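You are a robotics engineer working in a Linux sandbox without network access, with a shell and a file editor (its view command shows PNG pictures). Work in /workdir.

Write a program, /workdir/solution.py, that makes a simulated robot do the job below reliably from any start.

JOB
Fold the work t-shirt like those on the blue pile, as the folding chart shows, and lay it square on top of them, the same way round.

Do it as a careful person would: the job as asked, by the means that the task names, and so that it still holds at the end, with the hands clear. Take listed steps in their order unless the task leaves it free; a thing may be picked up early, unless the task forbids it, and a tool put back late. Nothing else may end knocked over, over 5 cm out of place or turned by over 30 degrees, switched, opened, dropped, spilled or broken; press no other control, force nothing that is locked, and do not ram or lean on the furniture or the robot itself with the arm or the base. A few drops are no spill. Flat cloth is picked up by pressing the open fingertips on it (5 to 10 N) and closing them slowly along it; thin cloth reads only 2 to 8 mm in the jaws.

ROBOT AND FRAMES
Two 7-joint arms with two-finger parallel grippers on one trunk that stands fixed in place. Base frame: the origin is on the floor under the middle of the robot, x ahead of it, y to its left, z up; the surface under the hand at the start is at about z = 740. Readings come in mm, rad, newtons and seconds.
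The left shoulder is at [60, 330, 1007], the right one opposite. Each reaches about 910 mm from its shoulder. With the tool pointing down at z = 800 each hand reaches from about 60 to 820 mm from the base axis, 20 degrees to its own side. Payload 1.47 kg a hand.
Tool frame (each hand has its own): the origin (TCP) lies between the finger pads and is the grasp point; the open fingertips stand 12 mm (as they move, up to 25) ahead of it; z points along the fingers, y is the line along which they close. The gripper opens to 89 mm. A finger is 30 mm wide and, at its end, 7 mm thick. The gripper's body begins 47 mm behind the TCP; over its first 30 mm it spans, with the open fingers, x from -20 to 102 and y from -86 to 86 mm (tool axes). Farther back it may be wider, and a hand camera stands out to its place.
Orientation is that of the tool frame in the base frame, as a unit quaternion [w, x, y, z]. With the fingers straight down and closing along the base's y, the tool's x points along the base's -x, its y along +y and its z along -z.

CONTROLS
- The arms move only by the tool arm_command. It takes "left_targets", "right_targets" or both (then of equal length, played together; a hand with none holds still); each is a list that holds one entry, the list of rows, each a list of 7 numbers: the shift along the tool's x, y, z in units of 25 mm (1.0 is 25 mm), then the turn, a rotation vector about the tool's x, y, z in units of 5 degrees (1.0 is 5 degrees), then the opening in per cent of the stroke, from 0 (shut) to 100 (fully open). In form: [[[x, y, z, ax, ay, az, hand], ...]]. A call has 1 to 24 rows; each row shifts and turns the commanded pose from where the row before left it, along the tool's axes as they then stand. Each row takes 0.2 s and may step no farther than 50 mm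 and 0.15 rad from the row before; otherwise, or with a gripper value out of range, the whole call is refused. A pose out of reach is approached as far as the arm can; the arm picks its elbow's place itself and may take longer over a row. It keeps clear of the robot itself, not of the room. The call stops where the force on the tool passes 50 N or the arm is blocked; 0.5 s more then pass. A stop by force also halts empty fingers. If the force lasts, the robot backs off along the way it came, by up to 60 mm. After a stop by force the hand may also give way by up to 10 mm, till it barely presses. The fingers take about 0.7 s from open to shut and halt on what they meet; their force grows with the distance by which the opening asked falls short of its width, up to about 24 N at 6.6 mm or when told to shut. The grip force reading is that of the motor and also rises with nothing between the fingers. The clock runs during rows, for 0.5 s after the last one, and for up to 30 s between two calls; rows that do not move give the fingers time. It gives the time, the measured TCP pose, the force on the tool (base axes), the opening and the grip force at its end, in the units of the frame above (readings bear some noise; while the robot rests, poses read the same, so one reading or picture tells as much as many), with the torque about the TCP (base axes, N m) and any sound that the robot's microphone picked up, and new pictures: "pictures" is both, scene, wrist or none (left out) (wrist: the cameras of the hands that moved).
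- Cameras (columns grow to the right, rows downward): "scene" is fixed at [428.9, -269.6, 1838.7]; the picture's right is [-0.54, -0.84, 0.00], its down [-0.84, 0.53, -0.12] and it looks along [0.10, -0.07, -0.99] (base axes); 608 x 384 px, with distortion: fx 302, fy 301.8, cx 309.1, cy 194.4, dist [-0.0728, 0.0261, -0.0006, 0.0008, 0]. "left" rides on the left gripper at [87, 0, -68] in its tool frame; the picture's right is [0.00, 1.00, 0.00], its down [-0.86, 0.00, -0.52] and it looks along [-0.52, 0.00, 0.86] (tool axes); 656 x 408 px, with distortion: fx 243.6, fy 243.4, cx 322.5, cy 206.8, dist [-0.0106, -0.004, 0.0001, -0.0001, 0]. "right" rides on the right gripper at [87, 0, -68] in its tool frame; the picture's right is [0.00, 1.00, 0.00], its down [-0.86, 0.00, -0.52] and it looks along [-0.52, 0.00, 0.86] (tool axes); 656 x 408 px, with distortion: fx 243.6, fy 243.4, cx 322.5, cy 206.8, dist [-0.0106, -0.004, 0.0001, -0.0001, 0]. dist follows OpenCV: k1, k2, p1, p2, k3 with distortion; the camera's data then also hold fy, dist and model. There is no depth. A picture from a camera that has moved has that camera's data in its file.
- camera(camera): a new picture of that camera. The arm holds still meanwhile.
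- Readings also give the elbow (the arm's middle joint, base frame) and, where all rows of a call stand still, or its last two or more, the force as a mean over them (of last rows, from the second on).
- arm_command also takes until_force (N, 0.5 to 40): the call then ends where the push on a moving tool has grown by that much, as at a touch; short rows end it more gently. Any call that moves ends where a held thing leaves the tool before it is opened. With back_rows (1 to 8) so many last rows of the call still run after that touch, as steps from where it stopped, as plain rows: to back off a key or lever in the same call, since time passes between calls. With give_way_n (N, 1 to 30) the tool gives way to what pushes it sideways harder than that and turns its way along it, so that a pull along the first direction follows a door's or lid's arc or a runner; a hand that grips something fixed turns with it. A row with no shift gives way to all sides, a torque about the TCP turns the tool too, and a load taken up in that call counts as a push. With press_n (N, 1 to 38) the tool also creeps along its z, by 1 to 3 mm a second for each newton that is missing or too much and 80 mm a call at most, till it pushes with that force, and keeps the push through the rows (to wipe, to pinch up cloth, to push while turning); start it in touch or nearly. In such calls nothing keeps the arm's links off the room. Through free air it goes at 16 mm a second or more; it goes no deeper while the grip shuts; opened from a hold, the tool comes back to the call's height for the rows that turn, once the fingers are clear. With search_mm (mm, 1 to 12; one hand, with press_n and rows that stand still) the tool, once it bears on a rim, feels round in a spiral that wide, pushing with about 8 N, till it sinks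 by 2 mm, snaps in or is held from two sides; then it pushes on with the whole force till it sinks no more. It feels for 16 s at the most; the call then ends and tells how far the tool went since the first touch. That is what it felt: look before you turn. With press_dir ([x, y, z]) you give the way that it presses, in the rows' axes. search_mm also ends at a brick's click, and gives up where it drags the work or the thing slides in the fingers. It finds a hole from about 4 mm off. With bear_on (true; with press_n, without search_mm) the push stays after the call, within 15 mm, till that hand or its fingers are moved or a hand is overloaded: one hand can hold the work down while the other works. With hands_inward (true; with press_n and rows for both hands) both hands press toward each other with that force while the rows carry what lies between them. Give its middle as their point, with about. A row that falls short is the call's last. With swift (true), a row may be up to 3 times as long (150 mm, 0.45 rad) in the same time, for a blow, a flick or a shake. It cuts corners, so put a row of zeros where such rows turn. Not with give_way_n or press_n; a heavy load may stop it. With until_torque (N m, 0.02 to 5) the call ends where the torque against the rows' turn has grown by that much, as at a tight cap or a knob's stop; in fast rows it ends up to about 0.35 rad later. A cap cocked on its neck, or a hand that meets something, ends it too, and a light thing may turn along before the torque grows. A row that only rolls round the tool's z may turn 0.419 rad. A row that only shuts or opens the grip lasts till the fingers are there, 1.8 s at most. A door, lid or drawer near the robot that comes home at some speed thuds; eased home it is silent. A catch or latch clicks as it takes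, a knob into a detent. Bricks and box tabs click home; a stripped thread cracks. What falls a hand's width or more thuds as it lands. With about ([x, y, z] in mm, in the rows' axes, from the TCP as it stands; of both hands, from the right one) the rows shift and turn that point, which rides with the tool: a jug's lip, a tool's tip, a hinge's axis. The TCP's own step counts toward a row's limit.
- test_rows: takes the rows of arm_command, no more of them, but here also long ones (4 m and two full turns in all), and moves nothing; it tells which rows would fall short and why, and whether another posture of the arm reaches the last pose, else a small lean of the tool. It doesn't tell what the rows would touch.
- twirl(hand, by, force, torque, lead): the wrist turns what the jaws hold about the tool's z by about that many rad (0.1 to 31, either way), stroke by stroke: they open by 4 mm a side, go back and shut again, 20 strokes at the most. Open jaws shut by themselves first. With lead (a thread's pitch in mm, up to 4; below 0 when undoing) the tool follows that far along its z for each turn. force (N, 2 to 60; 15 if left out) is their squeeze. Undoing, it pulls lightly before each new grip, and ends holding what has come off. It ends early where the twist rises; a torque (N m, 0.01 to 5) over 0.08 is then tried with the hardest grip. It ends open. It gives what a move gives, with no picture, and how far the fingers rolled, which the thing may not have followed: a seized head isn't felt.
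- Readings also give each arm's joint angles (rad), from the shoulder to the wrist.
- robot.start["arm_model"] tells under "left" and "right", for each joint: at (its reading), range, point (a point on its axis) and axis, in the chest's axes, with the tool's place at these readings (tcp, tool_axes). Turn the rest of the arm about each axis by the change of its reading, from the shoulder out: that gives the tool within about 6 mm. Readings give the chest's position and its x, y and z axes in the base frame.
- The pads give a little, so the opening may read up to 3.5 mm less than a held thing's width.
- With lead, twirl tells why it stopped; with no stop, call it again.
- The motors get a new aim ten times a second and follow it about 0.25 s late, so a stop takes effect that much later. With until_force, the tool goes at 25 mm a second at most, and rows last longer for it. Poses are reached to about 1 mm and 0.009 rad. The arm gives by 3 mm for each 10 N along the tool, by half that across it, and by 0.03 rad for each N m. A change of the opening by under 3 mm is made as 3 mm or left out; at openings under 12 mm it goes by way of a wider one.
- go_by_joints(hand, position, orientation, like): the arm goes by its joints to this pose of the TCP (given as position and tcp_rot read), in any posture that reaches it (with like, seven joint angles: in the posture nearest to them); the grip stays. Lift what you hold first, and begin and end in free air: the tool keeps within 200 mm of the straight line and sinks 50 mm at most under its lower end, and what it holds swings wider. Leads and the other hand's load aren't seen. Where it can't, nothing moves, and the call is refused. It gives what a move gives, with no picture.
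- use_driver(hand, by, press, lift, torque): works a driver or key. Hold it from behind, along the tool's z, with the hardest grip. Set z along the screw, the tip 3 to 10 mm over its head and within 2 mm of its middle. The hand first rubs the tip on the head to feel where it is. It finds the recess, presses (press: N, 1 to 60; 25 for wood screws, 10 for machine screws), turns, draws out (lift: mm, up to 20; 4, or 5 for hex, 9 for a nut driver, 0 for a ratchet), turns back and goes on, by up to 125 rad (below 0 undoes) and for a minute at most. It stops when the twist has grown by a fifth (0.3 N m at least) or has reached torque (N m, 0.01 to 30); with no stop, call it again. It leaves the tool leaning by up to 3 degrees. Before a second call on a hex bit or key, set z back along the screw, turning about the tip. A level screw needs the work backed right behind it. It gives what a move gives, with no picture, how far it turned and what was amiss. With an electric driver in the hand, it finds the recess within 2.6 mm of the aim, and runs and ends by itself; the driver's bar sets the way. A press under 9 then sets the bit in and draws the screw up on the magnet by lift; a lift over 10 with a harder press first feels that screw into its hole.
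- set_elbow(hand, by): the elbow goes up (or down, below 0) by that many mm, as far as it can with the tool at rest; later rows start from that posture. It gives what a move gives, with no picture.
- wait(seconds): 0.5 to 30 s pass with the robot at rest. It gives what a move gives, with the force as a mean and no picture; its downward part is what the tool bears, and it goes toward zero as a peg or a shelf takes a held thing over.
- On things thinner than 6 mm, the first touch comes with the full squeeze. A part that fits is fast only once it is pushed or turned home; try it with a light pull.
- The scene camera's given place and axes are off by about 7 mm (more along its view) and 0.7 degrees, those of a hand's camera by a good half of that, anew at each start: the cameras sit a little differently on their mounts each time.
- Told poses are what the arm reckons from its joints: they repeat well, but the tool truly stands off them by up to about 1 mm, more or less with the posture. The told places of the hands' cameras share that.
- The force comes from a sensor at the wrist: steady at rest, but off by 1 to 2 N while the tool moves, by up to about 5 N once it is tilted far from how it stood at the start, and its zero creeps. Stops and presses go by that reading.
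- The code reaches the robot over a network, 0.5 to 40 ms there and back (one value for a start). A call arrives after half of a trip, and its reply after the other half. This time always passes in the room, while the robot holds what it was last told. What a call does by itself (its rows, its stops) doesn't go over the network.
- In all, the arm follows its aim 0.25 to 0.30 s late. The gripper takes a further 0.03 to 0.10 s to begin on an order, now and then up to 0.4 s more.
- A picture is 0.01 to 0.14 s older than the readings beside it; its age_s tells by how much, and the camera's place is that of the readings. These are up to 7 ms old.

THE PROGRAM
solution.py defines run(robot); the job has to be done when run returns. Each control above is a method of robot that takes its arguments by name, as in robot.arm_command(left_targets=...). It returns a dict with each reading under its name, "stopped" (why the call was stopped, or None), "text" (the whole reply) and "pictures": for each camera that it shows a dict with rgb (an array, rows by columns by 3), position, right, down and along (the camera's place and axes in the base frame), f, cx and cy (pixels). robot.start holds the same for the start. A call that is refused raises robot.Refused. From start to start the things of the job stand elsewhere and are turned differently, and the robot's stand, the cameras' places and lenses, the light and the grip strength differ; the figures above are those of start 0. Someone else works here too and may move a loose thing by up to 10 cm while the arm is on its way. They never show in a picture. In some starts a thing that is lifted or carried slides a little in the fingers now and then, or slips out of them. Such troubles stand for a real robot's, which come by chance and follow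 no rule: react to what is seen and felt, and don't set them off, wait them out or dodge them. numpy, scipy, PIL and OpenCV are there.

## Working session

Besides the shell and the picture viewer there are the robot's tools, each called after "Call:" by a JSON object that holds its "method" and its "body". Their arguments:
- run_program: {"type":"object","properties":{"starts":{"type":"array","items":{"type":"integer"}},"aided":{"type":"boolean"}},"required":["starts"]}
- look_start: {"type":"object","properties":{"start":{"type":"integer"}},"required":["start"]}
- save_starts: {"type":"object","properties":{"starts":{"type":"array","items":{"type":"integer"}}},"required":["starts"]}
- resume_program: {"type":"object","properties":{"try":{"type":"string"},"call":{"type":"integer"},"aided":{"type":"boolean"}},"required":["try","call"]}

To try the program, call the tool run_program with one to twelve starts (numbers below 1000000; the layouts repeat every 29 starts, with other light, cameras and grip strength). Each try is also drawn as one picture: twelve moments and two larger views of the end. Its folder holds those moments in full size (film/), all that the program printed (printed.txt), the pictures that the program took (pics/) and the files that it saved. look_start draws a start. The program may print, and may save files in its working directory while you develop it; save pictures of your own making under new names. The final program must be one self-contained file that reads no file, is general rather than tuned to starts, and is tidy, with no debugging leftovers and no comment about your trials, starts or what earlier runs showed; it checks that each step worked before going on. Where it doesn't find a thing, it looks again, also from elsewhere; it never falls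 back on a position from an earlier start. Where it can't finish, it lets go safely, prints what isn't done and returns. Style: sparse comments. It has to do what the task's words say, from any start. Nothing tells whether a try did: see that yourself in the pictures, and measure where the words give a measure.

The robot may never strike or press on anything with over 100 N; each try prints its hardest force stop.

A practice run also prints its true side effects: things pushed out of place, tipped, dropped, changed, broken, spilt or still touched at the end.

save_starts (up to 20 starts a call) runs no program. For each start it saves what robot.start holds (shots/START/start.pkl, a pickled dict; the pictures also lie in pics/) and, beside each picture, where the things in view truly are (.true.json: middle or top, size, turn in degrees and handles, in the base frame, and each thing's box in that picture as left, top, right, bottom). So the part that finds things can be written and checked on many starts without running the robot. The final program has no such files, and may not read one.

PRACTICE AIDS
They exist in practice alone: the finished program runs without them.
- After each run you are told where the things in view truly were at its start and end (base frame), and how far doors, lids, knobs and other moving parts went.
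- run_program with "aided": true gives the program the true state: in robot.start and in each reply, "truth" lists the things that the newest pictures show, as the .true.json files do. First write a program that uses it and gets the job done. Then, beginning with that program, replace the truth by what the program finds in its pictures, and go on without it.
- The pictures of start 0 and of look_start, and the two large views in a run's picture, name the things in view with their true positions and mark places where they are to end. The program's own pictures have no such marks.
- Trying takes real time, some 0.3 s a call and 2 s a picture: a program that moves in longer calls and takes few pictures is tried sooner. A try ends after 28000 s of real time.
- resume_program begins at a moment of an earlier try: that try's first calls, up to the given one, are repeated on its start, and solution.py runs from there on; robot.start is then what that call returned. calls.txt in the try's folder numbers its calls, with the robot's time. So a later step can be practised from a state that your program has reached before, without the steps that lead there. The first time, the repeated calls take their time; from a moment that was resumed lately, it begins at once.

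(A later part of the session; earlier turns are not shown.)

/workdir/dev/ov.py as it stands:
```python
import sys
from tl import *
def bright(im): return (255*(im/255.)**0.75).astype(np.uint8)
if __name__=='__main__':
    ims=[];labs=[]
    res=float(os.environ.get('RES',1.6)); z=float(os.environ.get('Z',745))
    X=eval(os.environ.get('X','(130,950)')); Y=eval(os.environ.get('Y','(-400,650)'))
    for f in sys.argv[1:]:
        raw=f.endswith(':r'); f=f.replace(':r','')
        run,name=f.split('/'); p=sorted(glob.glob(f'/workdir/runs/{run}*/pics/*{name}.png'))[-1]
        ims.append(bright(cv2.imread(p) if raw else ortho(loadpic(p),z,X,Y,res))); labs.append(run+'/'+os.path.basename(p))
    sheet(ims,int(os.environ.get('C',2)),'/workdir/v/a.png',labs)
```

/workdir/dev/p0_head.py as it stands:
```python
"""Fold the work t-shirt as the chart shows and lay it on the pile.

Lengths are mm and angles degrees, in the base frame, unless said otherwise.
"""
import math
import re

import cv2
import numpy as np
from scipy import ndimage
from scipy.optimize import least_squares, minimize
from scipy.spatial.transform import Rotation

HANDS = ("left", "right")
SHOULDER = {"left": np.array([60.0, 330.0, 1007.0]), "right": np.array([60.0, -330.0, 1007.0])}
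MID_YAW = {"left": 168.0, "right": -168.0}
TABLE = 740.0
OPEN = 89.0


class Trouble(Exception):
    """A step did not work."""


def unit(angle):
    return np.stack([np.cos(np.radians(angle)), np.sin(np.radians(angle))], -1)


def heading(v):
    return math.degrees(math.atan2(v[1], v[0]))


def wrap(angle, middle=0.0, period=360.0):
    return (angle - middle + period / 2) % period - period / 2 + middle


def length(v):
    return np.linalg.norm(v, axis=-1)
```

```bash
cd /workdir/dev && cat lg.sh pv.py raw.py && ./lg.sh 027 "push" | cut -c1-230
```

```text
#!/bin/bash
# lg.sh RUN [grep -v pattern]
for d in $(ls -d /workdir/runs/$1* | sort -t t -k4 -n); do echo "== $(basename $d)"; cat $d/log.txt | sed 's/np.float64//g;s/np.int64//g;s/array//g;s/ Fz=[-0-9.]*//g;s/ g=[0-9]*//g;s/, /,/g' | grep -v -E "${2:-^$}" | cut -c1-${W:-170}; done
from off import *
# usage: pv.py RUN/sel ...   env X,Y,RES,C,Z
ims=[];labs=[]
X=eval(os.environ.get('X','(150,870)'));Y=eval(os.environ.get('Y','(-260,600)'));res=float(os.environ.get('RES',1.6))
for f in sys.argv[1:]:
    run,_,sel=f.partition('/')
    for d in dirs(run):
        gs=groups(d)
        gs=[g for g in gs if all(json.load(open(p))['position'][2]>float(os.environ.get('H',1000)) for p in glob.glob(f'{d}/pics/{g}_[lr]*t.json'))]
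        try: pick=eval('gs['+(sel or ':')+']')
        except IndexError: continue
        for g in ([pick] if isinstance(pick,str) else pick):
            ims.append(Canvas(Plan(views(d,[g]),float(os.environ.get('Z',744))),X,Y,res).im);labs.append(os.path.basename(d)+'/'+g)
sheet(ims,int(os.environ.get('C',2)),'/workdir/v/a.png',labs)
import sys
from tl import *
from ov import bright
ims=[];labs=[]
for f in sys.argv[1:]:
    run,cam,sel=(f.split('/')+['',''])[:3]
    for d in sorted(glob.glob(f'/workdir/runs/{run}' + ('' if '_' in run else '_*'))):
        ps=sorted(glob.glob(f'{d}/pics/*{cam}.png')); ps=eval('ps['+(sel or ':')+']')
        for p in ([ps] if isinstance(ps,str) else ps):
            s=float(os.environ.get('S',0.7)); ims.append(bright(cv2.resize(cv2.imread(p),None,fx=s,fy=s,interpolation=cv2.INTER_AREA if s<1 else cv2.INTER_CUBIC))); labs.append(os.path.basename(d)+'/'+os.path.basename(p))
sheet(ims,int(os.environ.get('C',4)),'/workdir/v/a.png',labs)
== 027_start0
grips [758.  71.] 27 0.71 [(([524.,205.]),311,(0)),(([ 733.,-197.]),-57,(20))]
shut     t=25 real=86 l w=3.5 miss=7.4 | r w=3.2 miss=5.7 [[728,-25,769],[469,47,790],[733,-320,743],[420,236,741]] [727,40,744] 797.0 0.44
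lay 505 -149.5736160162395 434.1763839837605 1358.75 226.2928919786865
hang     t=34 real=176 l w=3.5 miss=0.9 | r w=2.9 miss=1.6 [[721,-96,770],[290,-134,780],[230,-123,1245],[746,-91,1285]] [497,-187,1274] 1374.0 0.13
laid     t=41 real=228 l w=3.5 miss=0.6 | r w=3.2 miss=2.0 [[728,-114,747],[285,-130,741],[253,374,661],[775,378,742]] [492,346,746] 773.0 0.8
look     t=48 real=251 l w=88.8 miss=0.4 | r w=88.3 miss=1.8 [[728,-114,747],[285,-130,740],[282,345,632],[775,378,741]] [492,346,746] 772.0 0.79
laid [512. 534.] 89.8 0.97
lack {-105: 86,105: 97}
shut     t=56 real=302 l w=2.9 miss=4.1 | r w=88.3 miss=2.0 [[728,-114,747],[285,-130,740],[281,346,634],[775,378,741]] [491,338,746] 771.0 0.77
look     t=65 real=354 l w=88.8 miss=0.5 | r w=88.3 miss=0.9 [[728,-114,747],[285,-130,740],[276,346,634],[775,378,741]] [476,447,762] 770.0 0.82
laid [512. 534.] 89.7 0.97
lack {-105: 70,105: 21}
shut     t=72 real=391 l w=4.0 miss=5.7 | r w=88.3 miss=1.1 [[728,-114,747],[285,-130,740],[276,346,634],[775,378,741]] [486,433,762] 770.0 0.8
look     t=80 real=438 l w=88.8 miss=1.1 | r w=88.3 miss=0.7 [[754,-37,746],[336,-110,754],[269,363,625],[770,385,741]] [493,484,742] 778.0 0.75
laid [422. 586.] 98.4 0.96
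lack {-105: 64,105: 99}
shut     t=91 real=495 l w=4.5 miss=3.5 | r w=88.3 miss=0.8 [[754,-37,746],[336,-110,754],[261,359,639],[770,385,741]] [482,482,742] 776.0 0.74
look     t=100 real=570 l w=88.8 miss=0.6 | r w=88.3 miss=0.7 [[683,23,742],[286,34,712],[283,568,624],[770,385,741]] [472,511,742] 786.0 0.63
laid [431. 708.] 90.8 0.79
lack {-105: 154,105: 125}
shut     t=109 real=614 l w=3.2 miss=3.3 | r w=88.3 miss=0.7 [[683,23,742],[286,34,712],[284,568,624],[770,385,741]] [472,511,742] 787.0 0.63
look     t=118 real=674 l w=88.8 miss=0.9 | r w=88.3 miss=0.7 [[698,311,742],[393,207,748],[270,539,629],[721,481,750]] [469,547,748] 793.0 0.5
laid [229. 784.] 115.4 0.77
    ~~~~^^^^^^^
  File "solution.py",line 740,in main
    F,mask,depth = open_yoke(W,F)
                     ~~~~~~~~~^^^^^^
  File "solution.py",line 646,in open_yoke
    lack = {a: F.of(outline_along(depth,F.at(a,70),F.up,110))[1] - np.interp(abs(a),*LAID_LINE.T) for a in (-105,105)}
               ~~~~^^^^^^^^^^^^^^^^^^^^^^^^^^^^^^^^^^^^^^^^^^^^^^
  File "solution.py",line 356,in of
    return np.stack([(xy - self.origin) @ self.left,(self.origin - xy) @ self.up],-1)
                      ~~~^~~~~~~~~~~~~
TypeError: unsupported operand type(s) for -: 'NoneType' and 'float'

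== 027_start10
grips [602. 158.] 24 0.76 [(([376.,306.]),308,(0)),(([ 560.,-107.]),-80,(0))]
shut     t=21 real=58 l w=3.7 miss=6.3 | r w=3.7 miss=6.1 [[568,81,766],[313,158,790],[559,-222,745],[275,349,741]] [579,151,743] 796.0 0.44
lay 490 -169.81958810867212 413.9304118913279 1358.75 226.35766114434696
hang     t=30 real=153 l w=3.7 miss=1.4 | r w=3.7 miss=1.0 [[736,-138,776],[274,-158,769],[226,-112,1283],[727,-128,1278]] [498,-205,1265] 1375.0 0.12
laid     t=37 real=207 l w=3.7 miss=2.6 | r w=3.7 miss=0.5 [[726,-141,742],[276,-146,742],[193,369,729],[760,367,741]] [491,316,746] 774.0 0.82
look     t=44 real=232 l w=88.3 miss=1.5 | r w=88.3 miss=1.1 [[726,-141,742],[276,-146,742],[194,366,725],[760,367,741]] [491,316,746] 774.0 0.82
laid [494. 511.] 89.5 0.97
lack {-105: 94,105: 100}
shut     t=53 real=273 l w=4.8 miss=4.3 | r w=88.3 miss=1.1 [[726,-141,742],[276,-146,742],[191,369,728],[760,367,741]] [491,305,747] 771.0 0.8
look     t=63 real=377 l w=88.8 miss=0.9 | r w=88.3 miss=0.7 [[673,-57,742],[242,-12,742],[179,379,739],[760,367,741]] [485,430,755] 786.0 0.66
laid [524. 637.] 84.9 0.67
    ~~~~^^^^^^^
  File "solution.py",line 740,in main
    F,mask,depth = open_yoke(W,F)
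                     ~~~~~~~~~^^^^^^
  File "solution.py",line 646,in open_yoke
    lack = {a: F.of(outline_along(depth,F.at(a,70),F.up,110))[1] - np.interp(abs(a),*LAID_LINE.T) for a in (-105,105)}
               ~~~~^^^^^^^^^^^^^^^^^^^^^^^^^^^^^^^^^^^^^^^^^^^^^^
  File "solution.py",line 356,in of
    return np.stack([(xy - self.origin) @ self.left,(self.origin - xy) @ self.up],-1)
                      ~~~^~~~~~~~~~~~~
TypeError: unsupported operand type(s) for -: 'NoneType' and 'float'

== 027_start22
grips [638. -18.] 19 0.74 [(([426.,148.]),303,(0)),(([ 576.,-279.]),-85,(0))]
shut     t=22 real=62 l w=3.1 miss=6.1 | r w=3.8 miss=6.2 [[599,-98,766],[351,-1,790],[565,-400,745],[331,193,741]] [615,-30,743] 796.0 0.44
lay 490 -169.74237691431568 414.0076230856843 1358.75 226.4164506744404
hang     t=30 real=163 l w=3.1 miss=0.9 | r w=3.8 miss=0.2 [[719,-131,773],[259,-157,771],[230,-111,1282],[734,-117,1282]] [488,-207,1256] 1372.0 0.13
laid     t=36 real=213 l w=3.1 miss=0.7 | r w=4.5 miss=1.6 [[723,-123,742],[259,-144,742],[199,375,741],[735,365,741]] [482,311,746] 780.0 0.81
look     t=43 real=237 l w=88.5 miss=1.2 | r w=88.9 miss=2.2 [[723,-123,742],[259,-144,742],[198,376,740],[735,365,741]] [480,313,746] 772.0 0.82
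laid [473. 508.] 90.9 0.97
lack {-105: 93,105: 91}
shut     t=51 real=275 l w=3.1 miss=5.7 | r w=88.9 miss=2.3 [[723,-123,742],[259,-144,742],[198,376,740],[735,365,741]] [483,311,746] 771.0 0.8
look     t=59 real=330 l w=88.9 miss=0.6 | r w=88.9 miss=1.9 [[723,-123,742],[259,-144,742],[198,376,740],[735,365,741]] [487,445,742] 771.0 0.89
laid [475. 509.] 90.7 0.96
lack {-105: 14,105: 36}
look     t=68 real=351 l w=88.9 miss=0.1 | r w=88.9 miss=1.3 [[723,-123,742],[259,-144,742],[198,376,740],[735,365,741]] [495,456,744] 768.0 0.91
laid [473. 509.] 90.9 0.96
lack {-105: 13,105: 2}
flat [479. 502.] 90.0 0.72
far {'left': ([-305., 191.]),'right': ([-237., 610.])}
shut     t=80 real=420 l w=3.8 miss=8.5 | r w=3.1 miss=8.1 [[702,-143,755],[259,-144,742],[198,376,740],[731,363,741]] [495,456,744] 769.0 0.9
drag     t=81 real=437 l w=3.8 miss=1.0 | r w=3.1 miss=0.7 [[767,-146,762],[302,-152,745],[204,366,745],[791,358,741]] [541,459,742] 776.0 0.92
over     t=85 real=471 l w=3.8 miss=1.0 | r w=3.1 miss=0.5 [[655,-148,765],[302,-151,745],[204,366,745],[576,359,752]] [540,460,742] 785.0 0.75
look     t=90 real=495 l w=88.9 miss=0.4 | r w=88.5 miss=1.8 [[627,-153,761],[302,-151,745],[204,366,745],[571,360,753]] [540,460,742] 789.0 0.75
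half [533. 491.] 91.3 0.8
near [252. 610.] -146
shut     t=98 real=548 l w=3.8 miss=2.5 | r w=3.1 miss=4.7 [[627,-153,761],[321,-142,752],[227,372,762],[571,360,753]] [540,460,742] 789.0 0.73
look     t=106 real=600 l w=88.9 miss=1.4 | r w=88.9 miss=0.7 [[627,-153,761],[481,-154,760],[293,360,752],[571,360,753]] [540,460,742] 789.0 0.59
sleeve 261 151
shut     t=113 real=629 l w=3.5 miss=4.2 | r w=88.9 miss=0.7 [[627,-153,761],[481,-154,760],[308,358,755],[571,360,753]] [540,460,742] 789.0 0.59
look     t=122 real=679 l w=88.5 miss=0.6 | r w=88.9 miss=0.7 [[627,-153,761],[482,-153,761],[587,367,763],[571,361,751]] [540,460,742] 774.0 0.54
strip [535. 493.] 90.4 0.71
hem [-115.  655.] -25 [11. -5.]
hem [112. 661.] 0 [-0. -0.]
shut     t=130 real=715 l w=7.3 miss=6.3 | r w=5.2 miss=6.3 [[643,-114,780],[481,-127,779],[587,367,764],[570,361,751]] [540,460,742] 780.0 0.51
up       t=136 real=765 l w=6.3 miss=0.2 | r w=5.2 miss=0.3 [[649,39,1034],[477,39,1034],[589,164,763],[573,158,751]] [542,275,742] 1035.0 0.28
collar [546. 304.] 85.3 0.78
down     t=139 real=794 l w=6.3 miss=1.0 | r w=5.2 miss=1.6 [[660,222,800],[490,226,799],[587,167,755],[573,159,751]] [542,275,742] 801.0 0.28
end      t=147 real=821 l w=88.9 miss=1.0 | r w=88.9 miss=0.1 [[650,279,769],[494,277,750],[588,167,757],[573,158,751]] [543,278,742] 787.0 0.28
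== 027_start3
grips [741. 118.] 30 0.69 [(([502.,241.]),314,(0)),(([ 733.,-150.]),-44,(30))]
shut     t=24 real=67 l w=3.2 miss=6.4 | r w=4.8 miss=6.4 [[718,17,770],[456,81,790],[738,-272,742],[397,267,742]] [708,78,746] 797.0 0.43
lay 505 -148.54735600129254 435.20264399870746 1358.75 227.02487161129105
hang     t=35 real=186 l w=2.8 miss=0.9 | r w=3.2 miss=1.4 [[721,-113,774],[280,-129,779],[223,-123,1247],[734,-94,1285]] [493,-182,1278] 1377.0 0.13
laid     t=42 real=252 l w=2.8 miss=2.1 | r w=3.2 miss=2.1 [[728,-106,742],[276,-110,729],[227,409,649],[753,388,741]] [489,364,748] 787.0 0.79
look     t=48 real=288 l w=88.4 miss=1.1 | r w=88.8 miss=1.4 [[728,-106,742],[276,-110,728],[279,397,605],[753,388,741]] [488,364,746] 782.0 0.78
laid [506. 538.] 89.7 0.98
lack {-105: 82,105: 87}
shut     t=57 real=345 l w=4.0 miss=3.7 | r w=88.8 miss=1.1 [[728,-106,741],[277,-110,728],[269,401,614],[753,387,741]] [485,351,750] 770.0 0.76
look     t=65 real=402 l w=88.8 miss=1.0 | r w=88.8 miss=0.5 [[570,-36,751],[309,-16,747],[271,399,635],[753,385,741]] [489,486,759] 786.0 0.66
laid [559. 584.] 75.2 0.73
lack {-105: 93,105: 82}
shut     t=74 real=451 l w=4.0 miss=4.6 | r w=88.8 miss=0.4 [[570,-36,751],[309,-16,747],[271,399,636],[753,385,741]] [486,459,771] 791.0 0.63
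look     t=84 real=503 l w=88.8 miss=1.5 | r w=88.8 miss=0.9 [[645,80,745],[391,29,747],[260,403,654],[764,409,745]] [502,521,742] 787.0 0.61
laid [528. 673.] 83.9 0.9
lack {-105: 89,105: 138}
shut     t=94 real=569 l w=3.6 miss=3.9 | r w=88.8 miss=1.2 [[645,80,745],[391,29,747],[263,404,651],[764,409,745]] [499,518,742] 788.0 0.6
look     t=104 real=629 l w=88.8 miss=1.8 | r w=88.8 miss=0.8 [[555,180,744],[366,261,746],[274,467,728],[764,409,745]] [501,526,743] 793.0 0.46
laid [714. 800.] 59.8 0.67
    ~~~~^^^^^^^
  File "solution.py",line 740,in main
    F,mask,depth = open_yoke(W,F)
                     ~~~~~~~~~^^^^^^
  File "solution.py",line 646,in open_yoke
    lack = {a: F.of(outline_along(depth,F.at(a,70),F.up,110))[1] - np.interp(abs(a),*LAID_LINE.T) for a in (-105,105)}
               ~~~~^^^^^^^^^^^^^^^^^^^^^^^^^^^^^^^^^^^^^^^^^^^^^^
  File "solution.py",line 356,in of
    return np.stack([(xy - self.origin) @ self.left,(self.origin - xy) @ self.up],-1)
                      ~~~^~~~~~~~~~~~~
TypeError: unsupported operand type(s) for -: 'NoneType' and 'float'

== 027_start4
grips [652. 122.] 25 0.74 [(([423.,266.]),309,(0)),(([ 616.,-144.]),-79,(0))]
shut     t=24 real=65 l w=4.1 miss=6.1 | r w=3.7 miss=6.3 [[618,43,766],[362,113,790],[617,-261,745],[321,303,741]] [626,112,743] 796.0 0.44
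lay 490 -169.81958810867212 413.9304118913279 1358.75 226.35766114434696
hang     t=34 real=169 l w=3.7 miss=1.9 | r w=3.7 miss=1.1 [[712,-128,767],[261,-156,771],[221,-127,1273],[762,-120,1281]] [492,-209,1264] 1374.0 0.13
laid     t=40 real=218 l w=4.1 miss=2.4 | r w=3.7 miss=2.9 [[715,-122,741],[278,-143,742],[201,357,741],[770,358,741]] [489,310,746] 774.0 0.82
look     t=46 real=240 l w=88.4 miss=1.1 | r w=88.7 miss=0.6 [[715,-122,741],[278,-143,742],[200,358,741],[770,358,741]] [487,312,746] 774.0 0.82
laid [486. 505.] 90.2 0.85
lack {-105: 90,105: 91}
shut     t=56 real=304 l w=3.7 miss=2.9 | r w=88.7 miss=0.7 [[715,-122,741],[278,-143,742],[200,358,741],[770,358,741]] [486,301,753] 776.0 0.8
look     t=64 real=356 l w=88.7 miss=1.8 | r w=88.7 miss=0.8 [[605,-96,744],[266,-57,754],[199,356,744],[771,354,741]] [490,443,755] 778.0 0.72
laid [596. 543.] 79.2 0.59
lack {-105: 93,105: 93}
shut     t=74 real=410 l w=3.7 miss=6.1 | r w=88.7 miss=0.3 [[605,-96,744],[266,-57,754],[199,356,744],[771,354,741]] [494,438,757] 778.0 0.71
look     t=83 real=451 l w=88.7 miss=0.7 | r w=88.7 miss=0.7 [[686,8,744],[359,-23,757],[203,351,747],[792,390,748]] [499,464,742] 779.0 0.69
laid [518. 630.] 88.2 0.64
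lack {-105: 115,105: 124}
shut     t=91 real=491 l w=3.7 miss=3.3 | r w=88.7 miss=1.0 [[686,8,744],[359,-24,757],[204,354,748],[793,394,748]] [493,459,742] 777.0 0.67
look     t=102 real=565 l w=88.7 miss=1.0 | r w=88.7 miss=1.1 [[610,122,743],[314,184,753],[236,449,752],[788,396,749]] [487,484,749] 788.0 0.55
laid [606. 756.] 81.5 0.59
    ~~~~^^^^^^^
  File "solution.py",line 740,in main
    F,mask,depth = open_yoke(W,F)
                     ~~~~~~~~~^^^^^^
  File "solution.py",line 646,in open_yoke
    lack = {a: F.of(outline_along(depth,F.at(a,70),F.up,110))[1] - np.interp(abs(a),*LAID_LINE.T) for a in (-105,105)}
               ~~~~^^^^^^^^^^^^^^^^^^^^^^^^^^^^^^^^^^^^^^^^^^^^^^
  File "solution.py",line 356,in of
    return np.stack([(xy - self.origin) @ self.left,(self.origin - xy) @ self.up],-1)
                      ~~~^~~~~~~~~~~~~
TypeError: unsupported operand type(s) for -: 'NoneType' and 'float'

== 027_start7
grips [641.  91.] 15 0.73 [(([439.,271.]),299,(0)),(([ 562.,-165.]),-89,(0))]
shut     t=22 real=57 l w=3.5 miss=6.7 | r w=3.9 miss=4.8 [[592,15,767],[352,129,790],[537,-285,744],[344,323,742]] [612,81,744] 796.0 0.44
lay 490 -169.65524640405334 414.09475359594666 1358.75 226.48277566201597
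hang     t=30 real=153 l w=3.5 miss=0.8 | r w=3.5 miss=0.6 [[721,-143,774],[279,-131,768],[211,-122,1276],[712,-113,1287]] [488,-212,1268] 1375.0 0.13
laid     t=36 real=208 l w=3.5 miss=3.2 | r w=3.5 miss=2.1 [[719,-134,742],[280,-148,741],[192,365,736],[770,351,747]] [485,324,747] 784.0 0.81
look     t=42 real=234 l w=88.9 miss=0.3 | r w=88.9 miss=0.6 [[719,-134,742],[280,-148,741],[195,363,725],[770,351,747]] [484,324,747] 782.0 0.83
laid [484. 511.] 90.2 0.98
lack {-105: 90,105: 91}
shut     t=51 real=281 l w=4.7 miss=3.2 | r w=88.9 miss=0.5 [[719,-134,742],[280,-148,741],[193,363,726],[770,351,747]] [484,316,748] 778.0 0.8
look     t=59 real=344 l w=88.5 miss=0.8 | r w=88.9 miss=1.0 [[674,-52,746],[252,-21,742],[194,390,741],[767,342,749]] [463,431,746] 787.0 0.72
laid [535. 626.] 83.4 0.68
lack {-105: 151,105: 95}
shut     t=69 real=390 l w=2.7 miss=6.1 | r w=88.9 miss=1.1 [[673,-52,746],[252,-21,742],[194,390,741],[765,339,750]] [465,425,746] 787.0 0.71
look     t=78 real=443 l w=88.9 miss=0.4 | r w=88.9 miss=0.7 [[770,156,753],[346,55,754],[194,390,741],[770,455,762]] [481,463,758] 792.0 0.62
laid [408. 736.] 104.7 0.56
    ~~~~^^^^^^^
  File "solution.py",line 740,in main
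    F,mask,depth = open_yoke(W,F)
                     ~~~~~~~~~^^^^^^
  File "solution.py",line 646,in open_yoke
    lack = {a: F.of(outline_along(depth,F.at(a,70),F.up,110))[1] - np.interp(abs(a),*LAID_LINE.T) for a in (-105,105)}
               ~~~~^^^^^^^^^^^^^^^^^^^^^^^^^^^^^^^^^^^^^^^^^^^^^^
  File "solution.py",line 356,in of
    return np.stack([(xy - self.origin) @ self.left,(self.origin - xy) @ self.up],-1)
                      ~~~^~~~~~~~~~~~~
TypeError: unsupported operand type(s) for -: 'NoneType' and 'float'
```

```bash
cd /workdir/dev && C=3 RES=1.7 Y="(-220,600)" python3 pv.py 027_start22/2: && cp /workdir/v/a.png /workdir/v/b.png && C=3 RES=1.7 Y="(-220,600)" python3 pv.py 027/2
```

```text
(no output)
```

View /workdir/v/b.png

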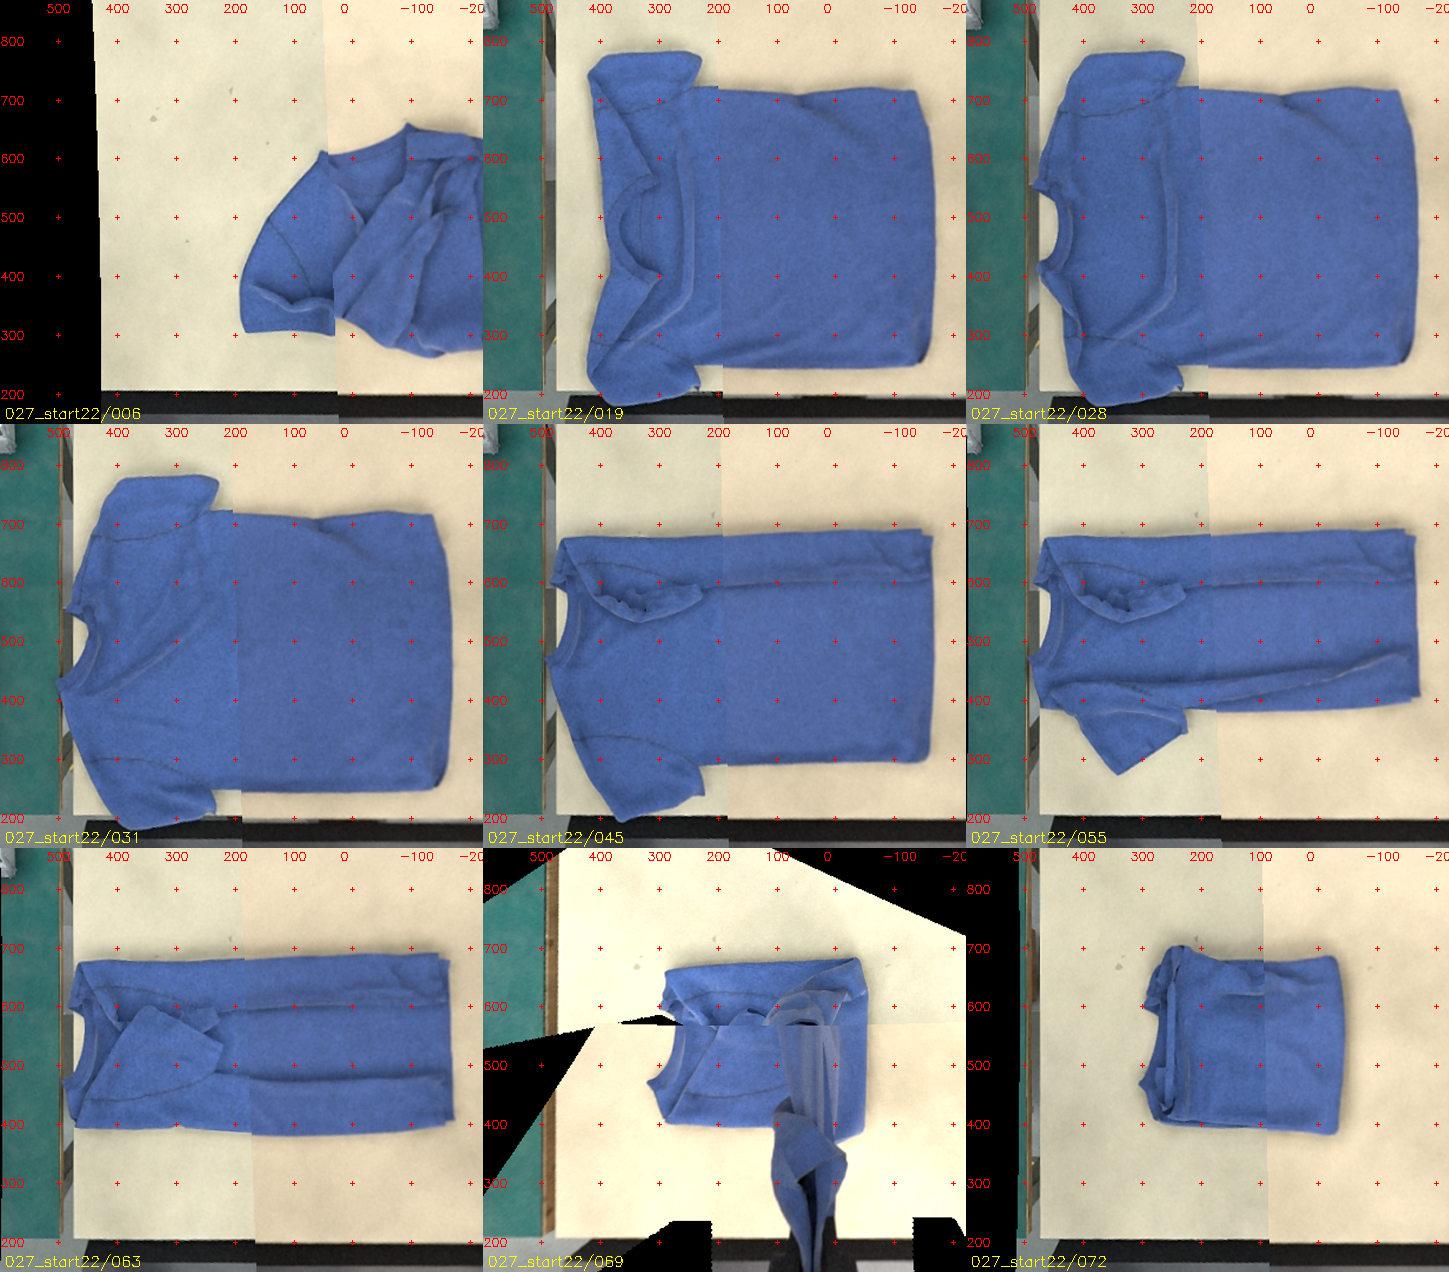

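View /workdir/v/a.png

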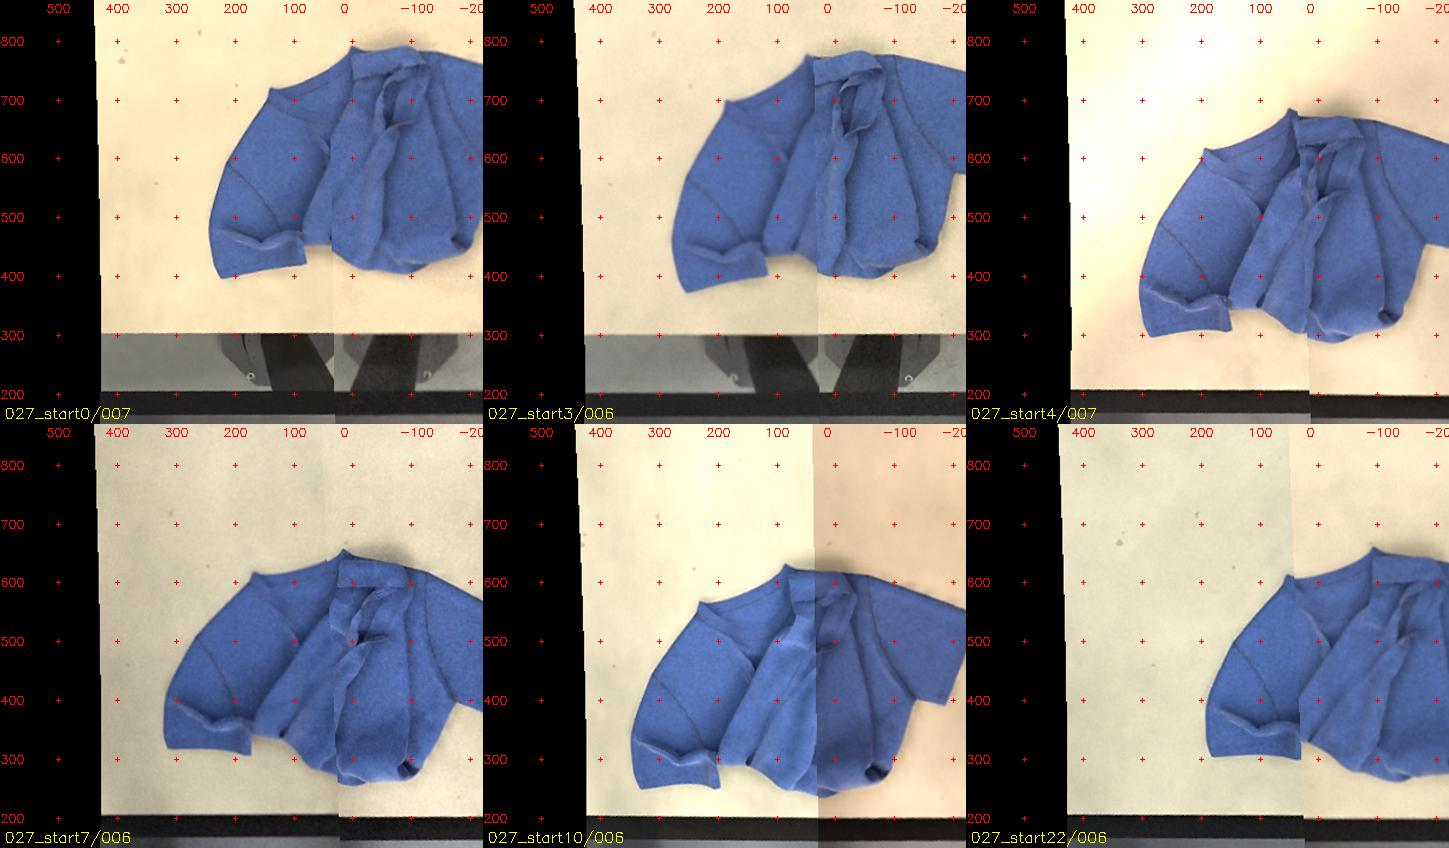

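```bash
cd /workdir/dev && C=3 RES=1.3 Y="(0,620)" python3 pv.py 027/3
```

```text
(no output)
```

View /workdir/v/a.png

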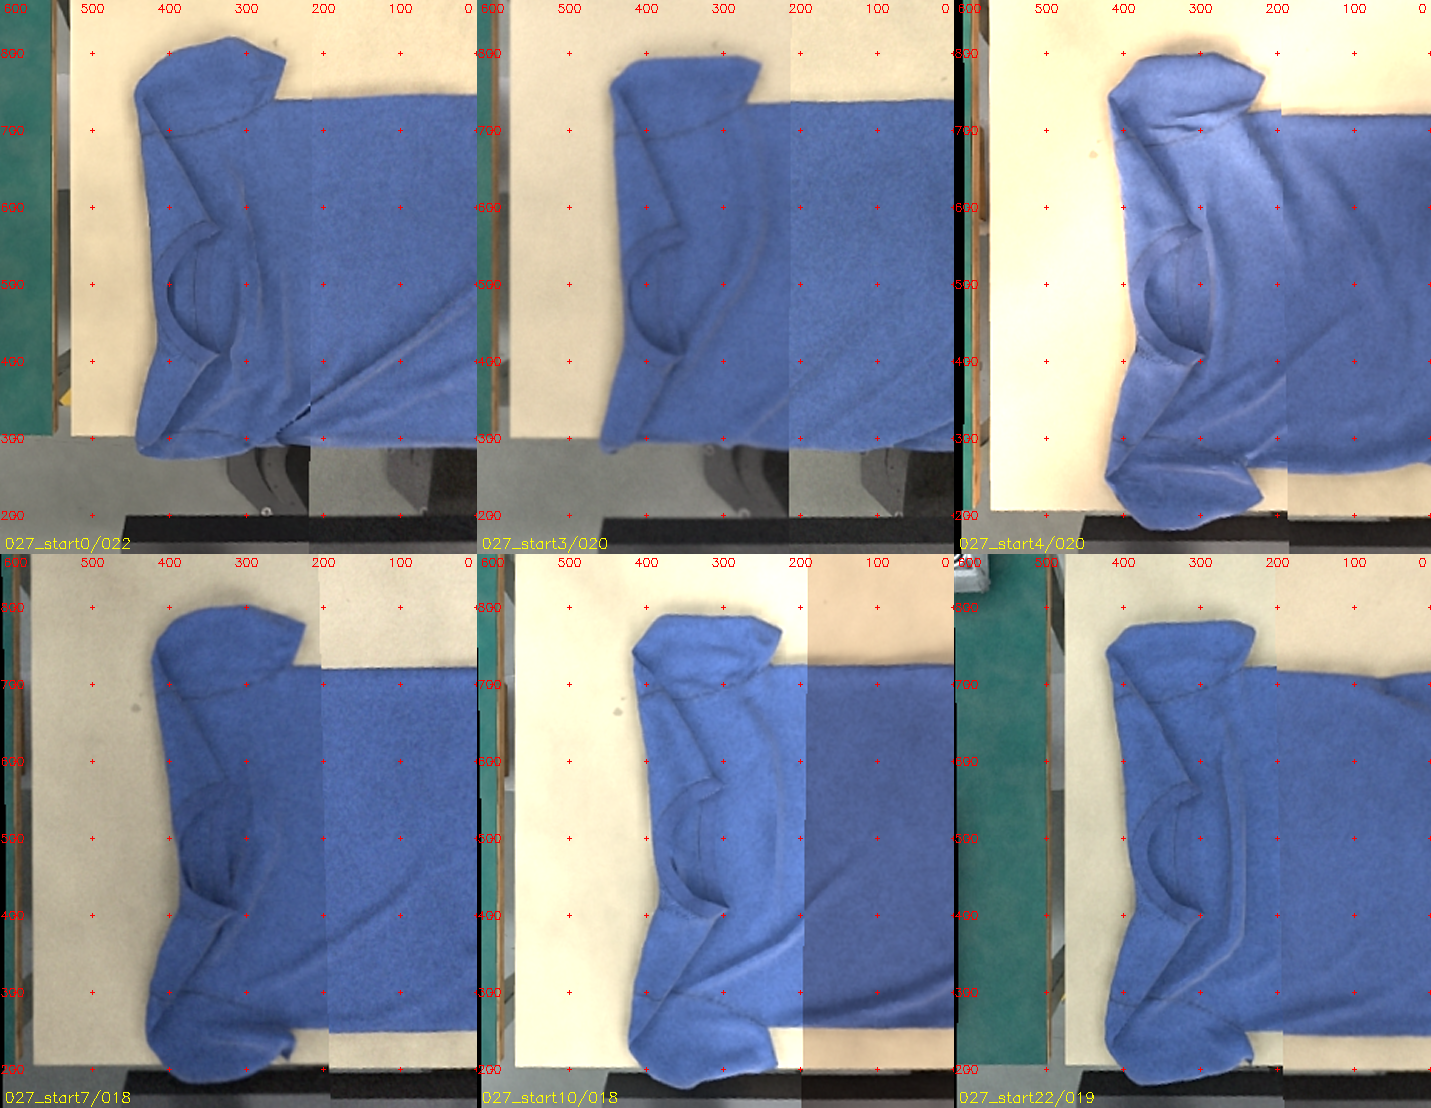

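```bash
cd /workdir/dev && C=2 RES=0.65 X="(340,760)" Y="(-90,360)" Z=755 python3 pv.py 027_start22/-1 && cp /workdir/v/a.png /workdir/v/b.png && C=3 RES=1.7 X="(150,850)" Y="(-1000,-250)" Z=799 python3 pv.py 027/1; cat off.py | head -40
```

```text
import sys,glob,os,json,pickle,time
import numpy as np,cv2
from tl import loadpic,sheet
for f in ('p0_head.py','p1_arms.py','p2_eyes.py','p3_find.py'):
    if os.path.exists('/workdir/dev/'+f): exec(compile(open('/workdir/dev/'+f).read(),f,'exec'))
np.set_printoptions(precision=1,suppress=True,linewidth=170)
def dirs(run): return sorted(glob.glob(f'/workdir/runs/{run}' + ('' if '_' in run else '_*')),key=lambda d:int(d.split('start')[-1]))
_m={}
def mounts(d):
    s=int(d.split('start')[-1])
    cache=f'/tmp/mount{s}.pkl'
    if os.path.exists(cache): return pickle.load(open(cache,'rb'))
    m={}
    for h in HANDS:
        for p in sorted(glob.glob(f'{d}/pics/*_{h}.png'))[:4]:
            m[h]=find_mount(loadpic(p))
            if m[h] is not None: break
    pickle.dump(m,open(cache,'wb')); return m
def groups(d): return sorted({os.path.basename(p)[:3] for p in glob.glob(d+'/pics/*.png') if 'scene' not in p})
def views(d,ns):
    m=mounts(d)
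    return [View(loadpic(f'{d}/pics/{n}_{h}'),m[h]) for n in ns for h in HANDS if os.path.exists(f'{d}/pics/{n}_{h}.png')]
class Canvas:
    def __init__(s,plan,X=(130,950),Y=(-400,620),res=2.0,edge=False):
        s.X,s.Y,s.res=X,Y,res
        g=np.stack(np.meshgrid(np.arange(X[1],X[0],-res),np.arange(Y[1],Y[0],-res),indexing='ij'),-1)
        uv=cells(g).astype(np.float32)
        rgb=plan.rgb; med=np.median(rgb[plan.cloth].max(1)) if plan.cloth.any() else 100
        s.im=np.ascontiguousarray(np.clip(255*(cv2.remap(rgb,uv,None,cv2.INTER_CUBIC).clip(0)*(150/med)/255)**0.9,0,255).astype(np.uint8)[...,::-1])
        if edge:
            m=cv2.remap(plan.cloth.astype(np.uint8),uv,None,cv2.INTER_NEAREST)
            cv2.drawContours(s.im,cv2.findContours(m,cv2.RETR_LIST,cv2.CHAIN_APPROX_NONE)[0],-1,(0,255,255),1)
        from tl import drawgrid; drawgrid(s.im,X,Y,res)
    def px(s,p): return (int(round((s.Y[1]-p[1])/s.res)),int(round((s.X[1]-p[0])/s.res)))
    def dot(s,p,c=(0,255,0),r=3): cv2.circle(s.im,s.px(p),r,c,-1)
    def line(s,P,c=(0,255,0),closed=False): cv2.polylines(s.im,[np.array([s.px(p) for p in P])],closed,c,1,cv2.LINE_AA)
```

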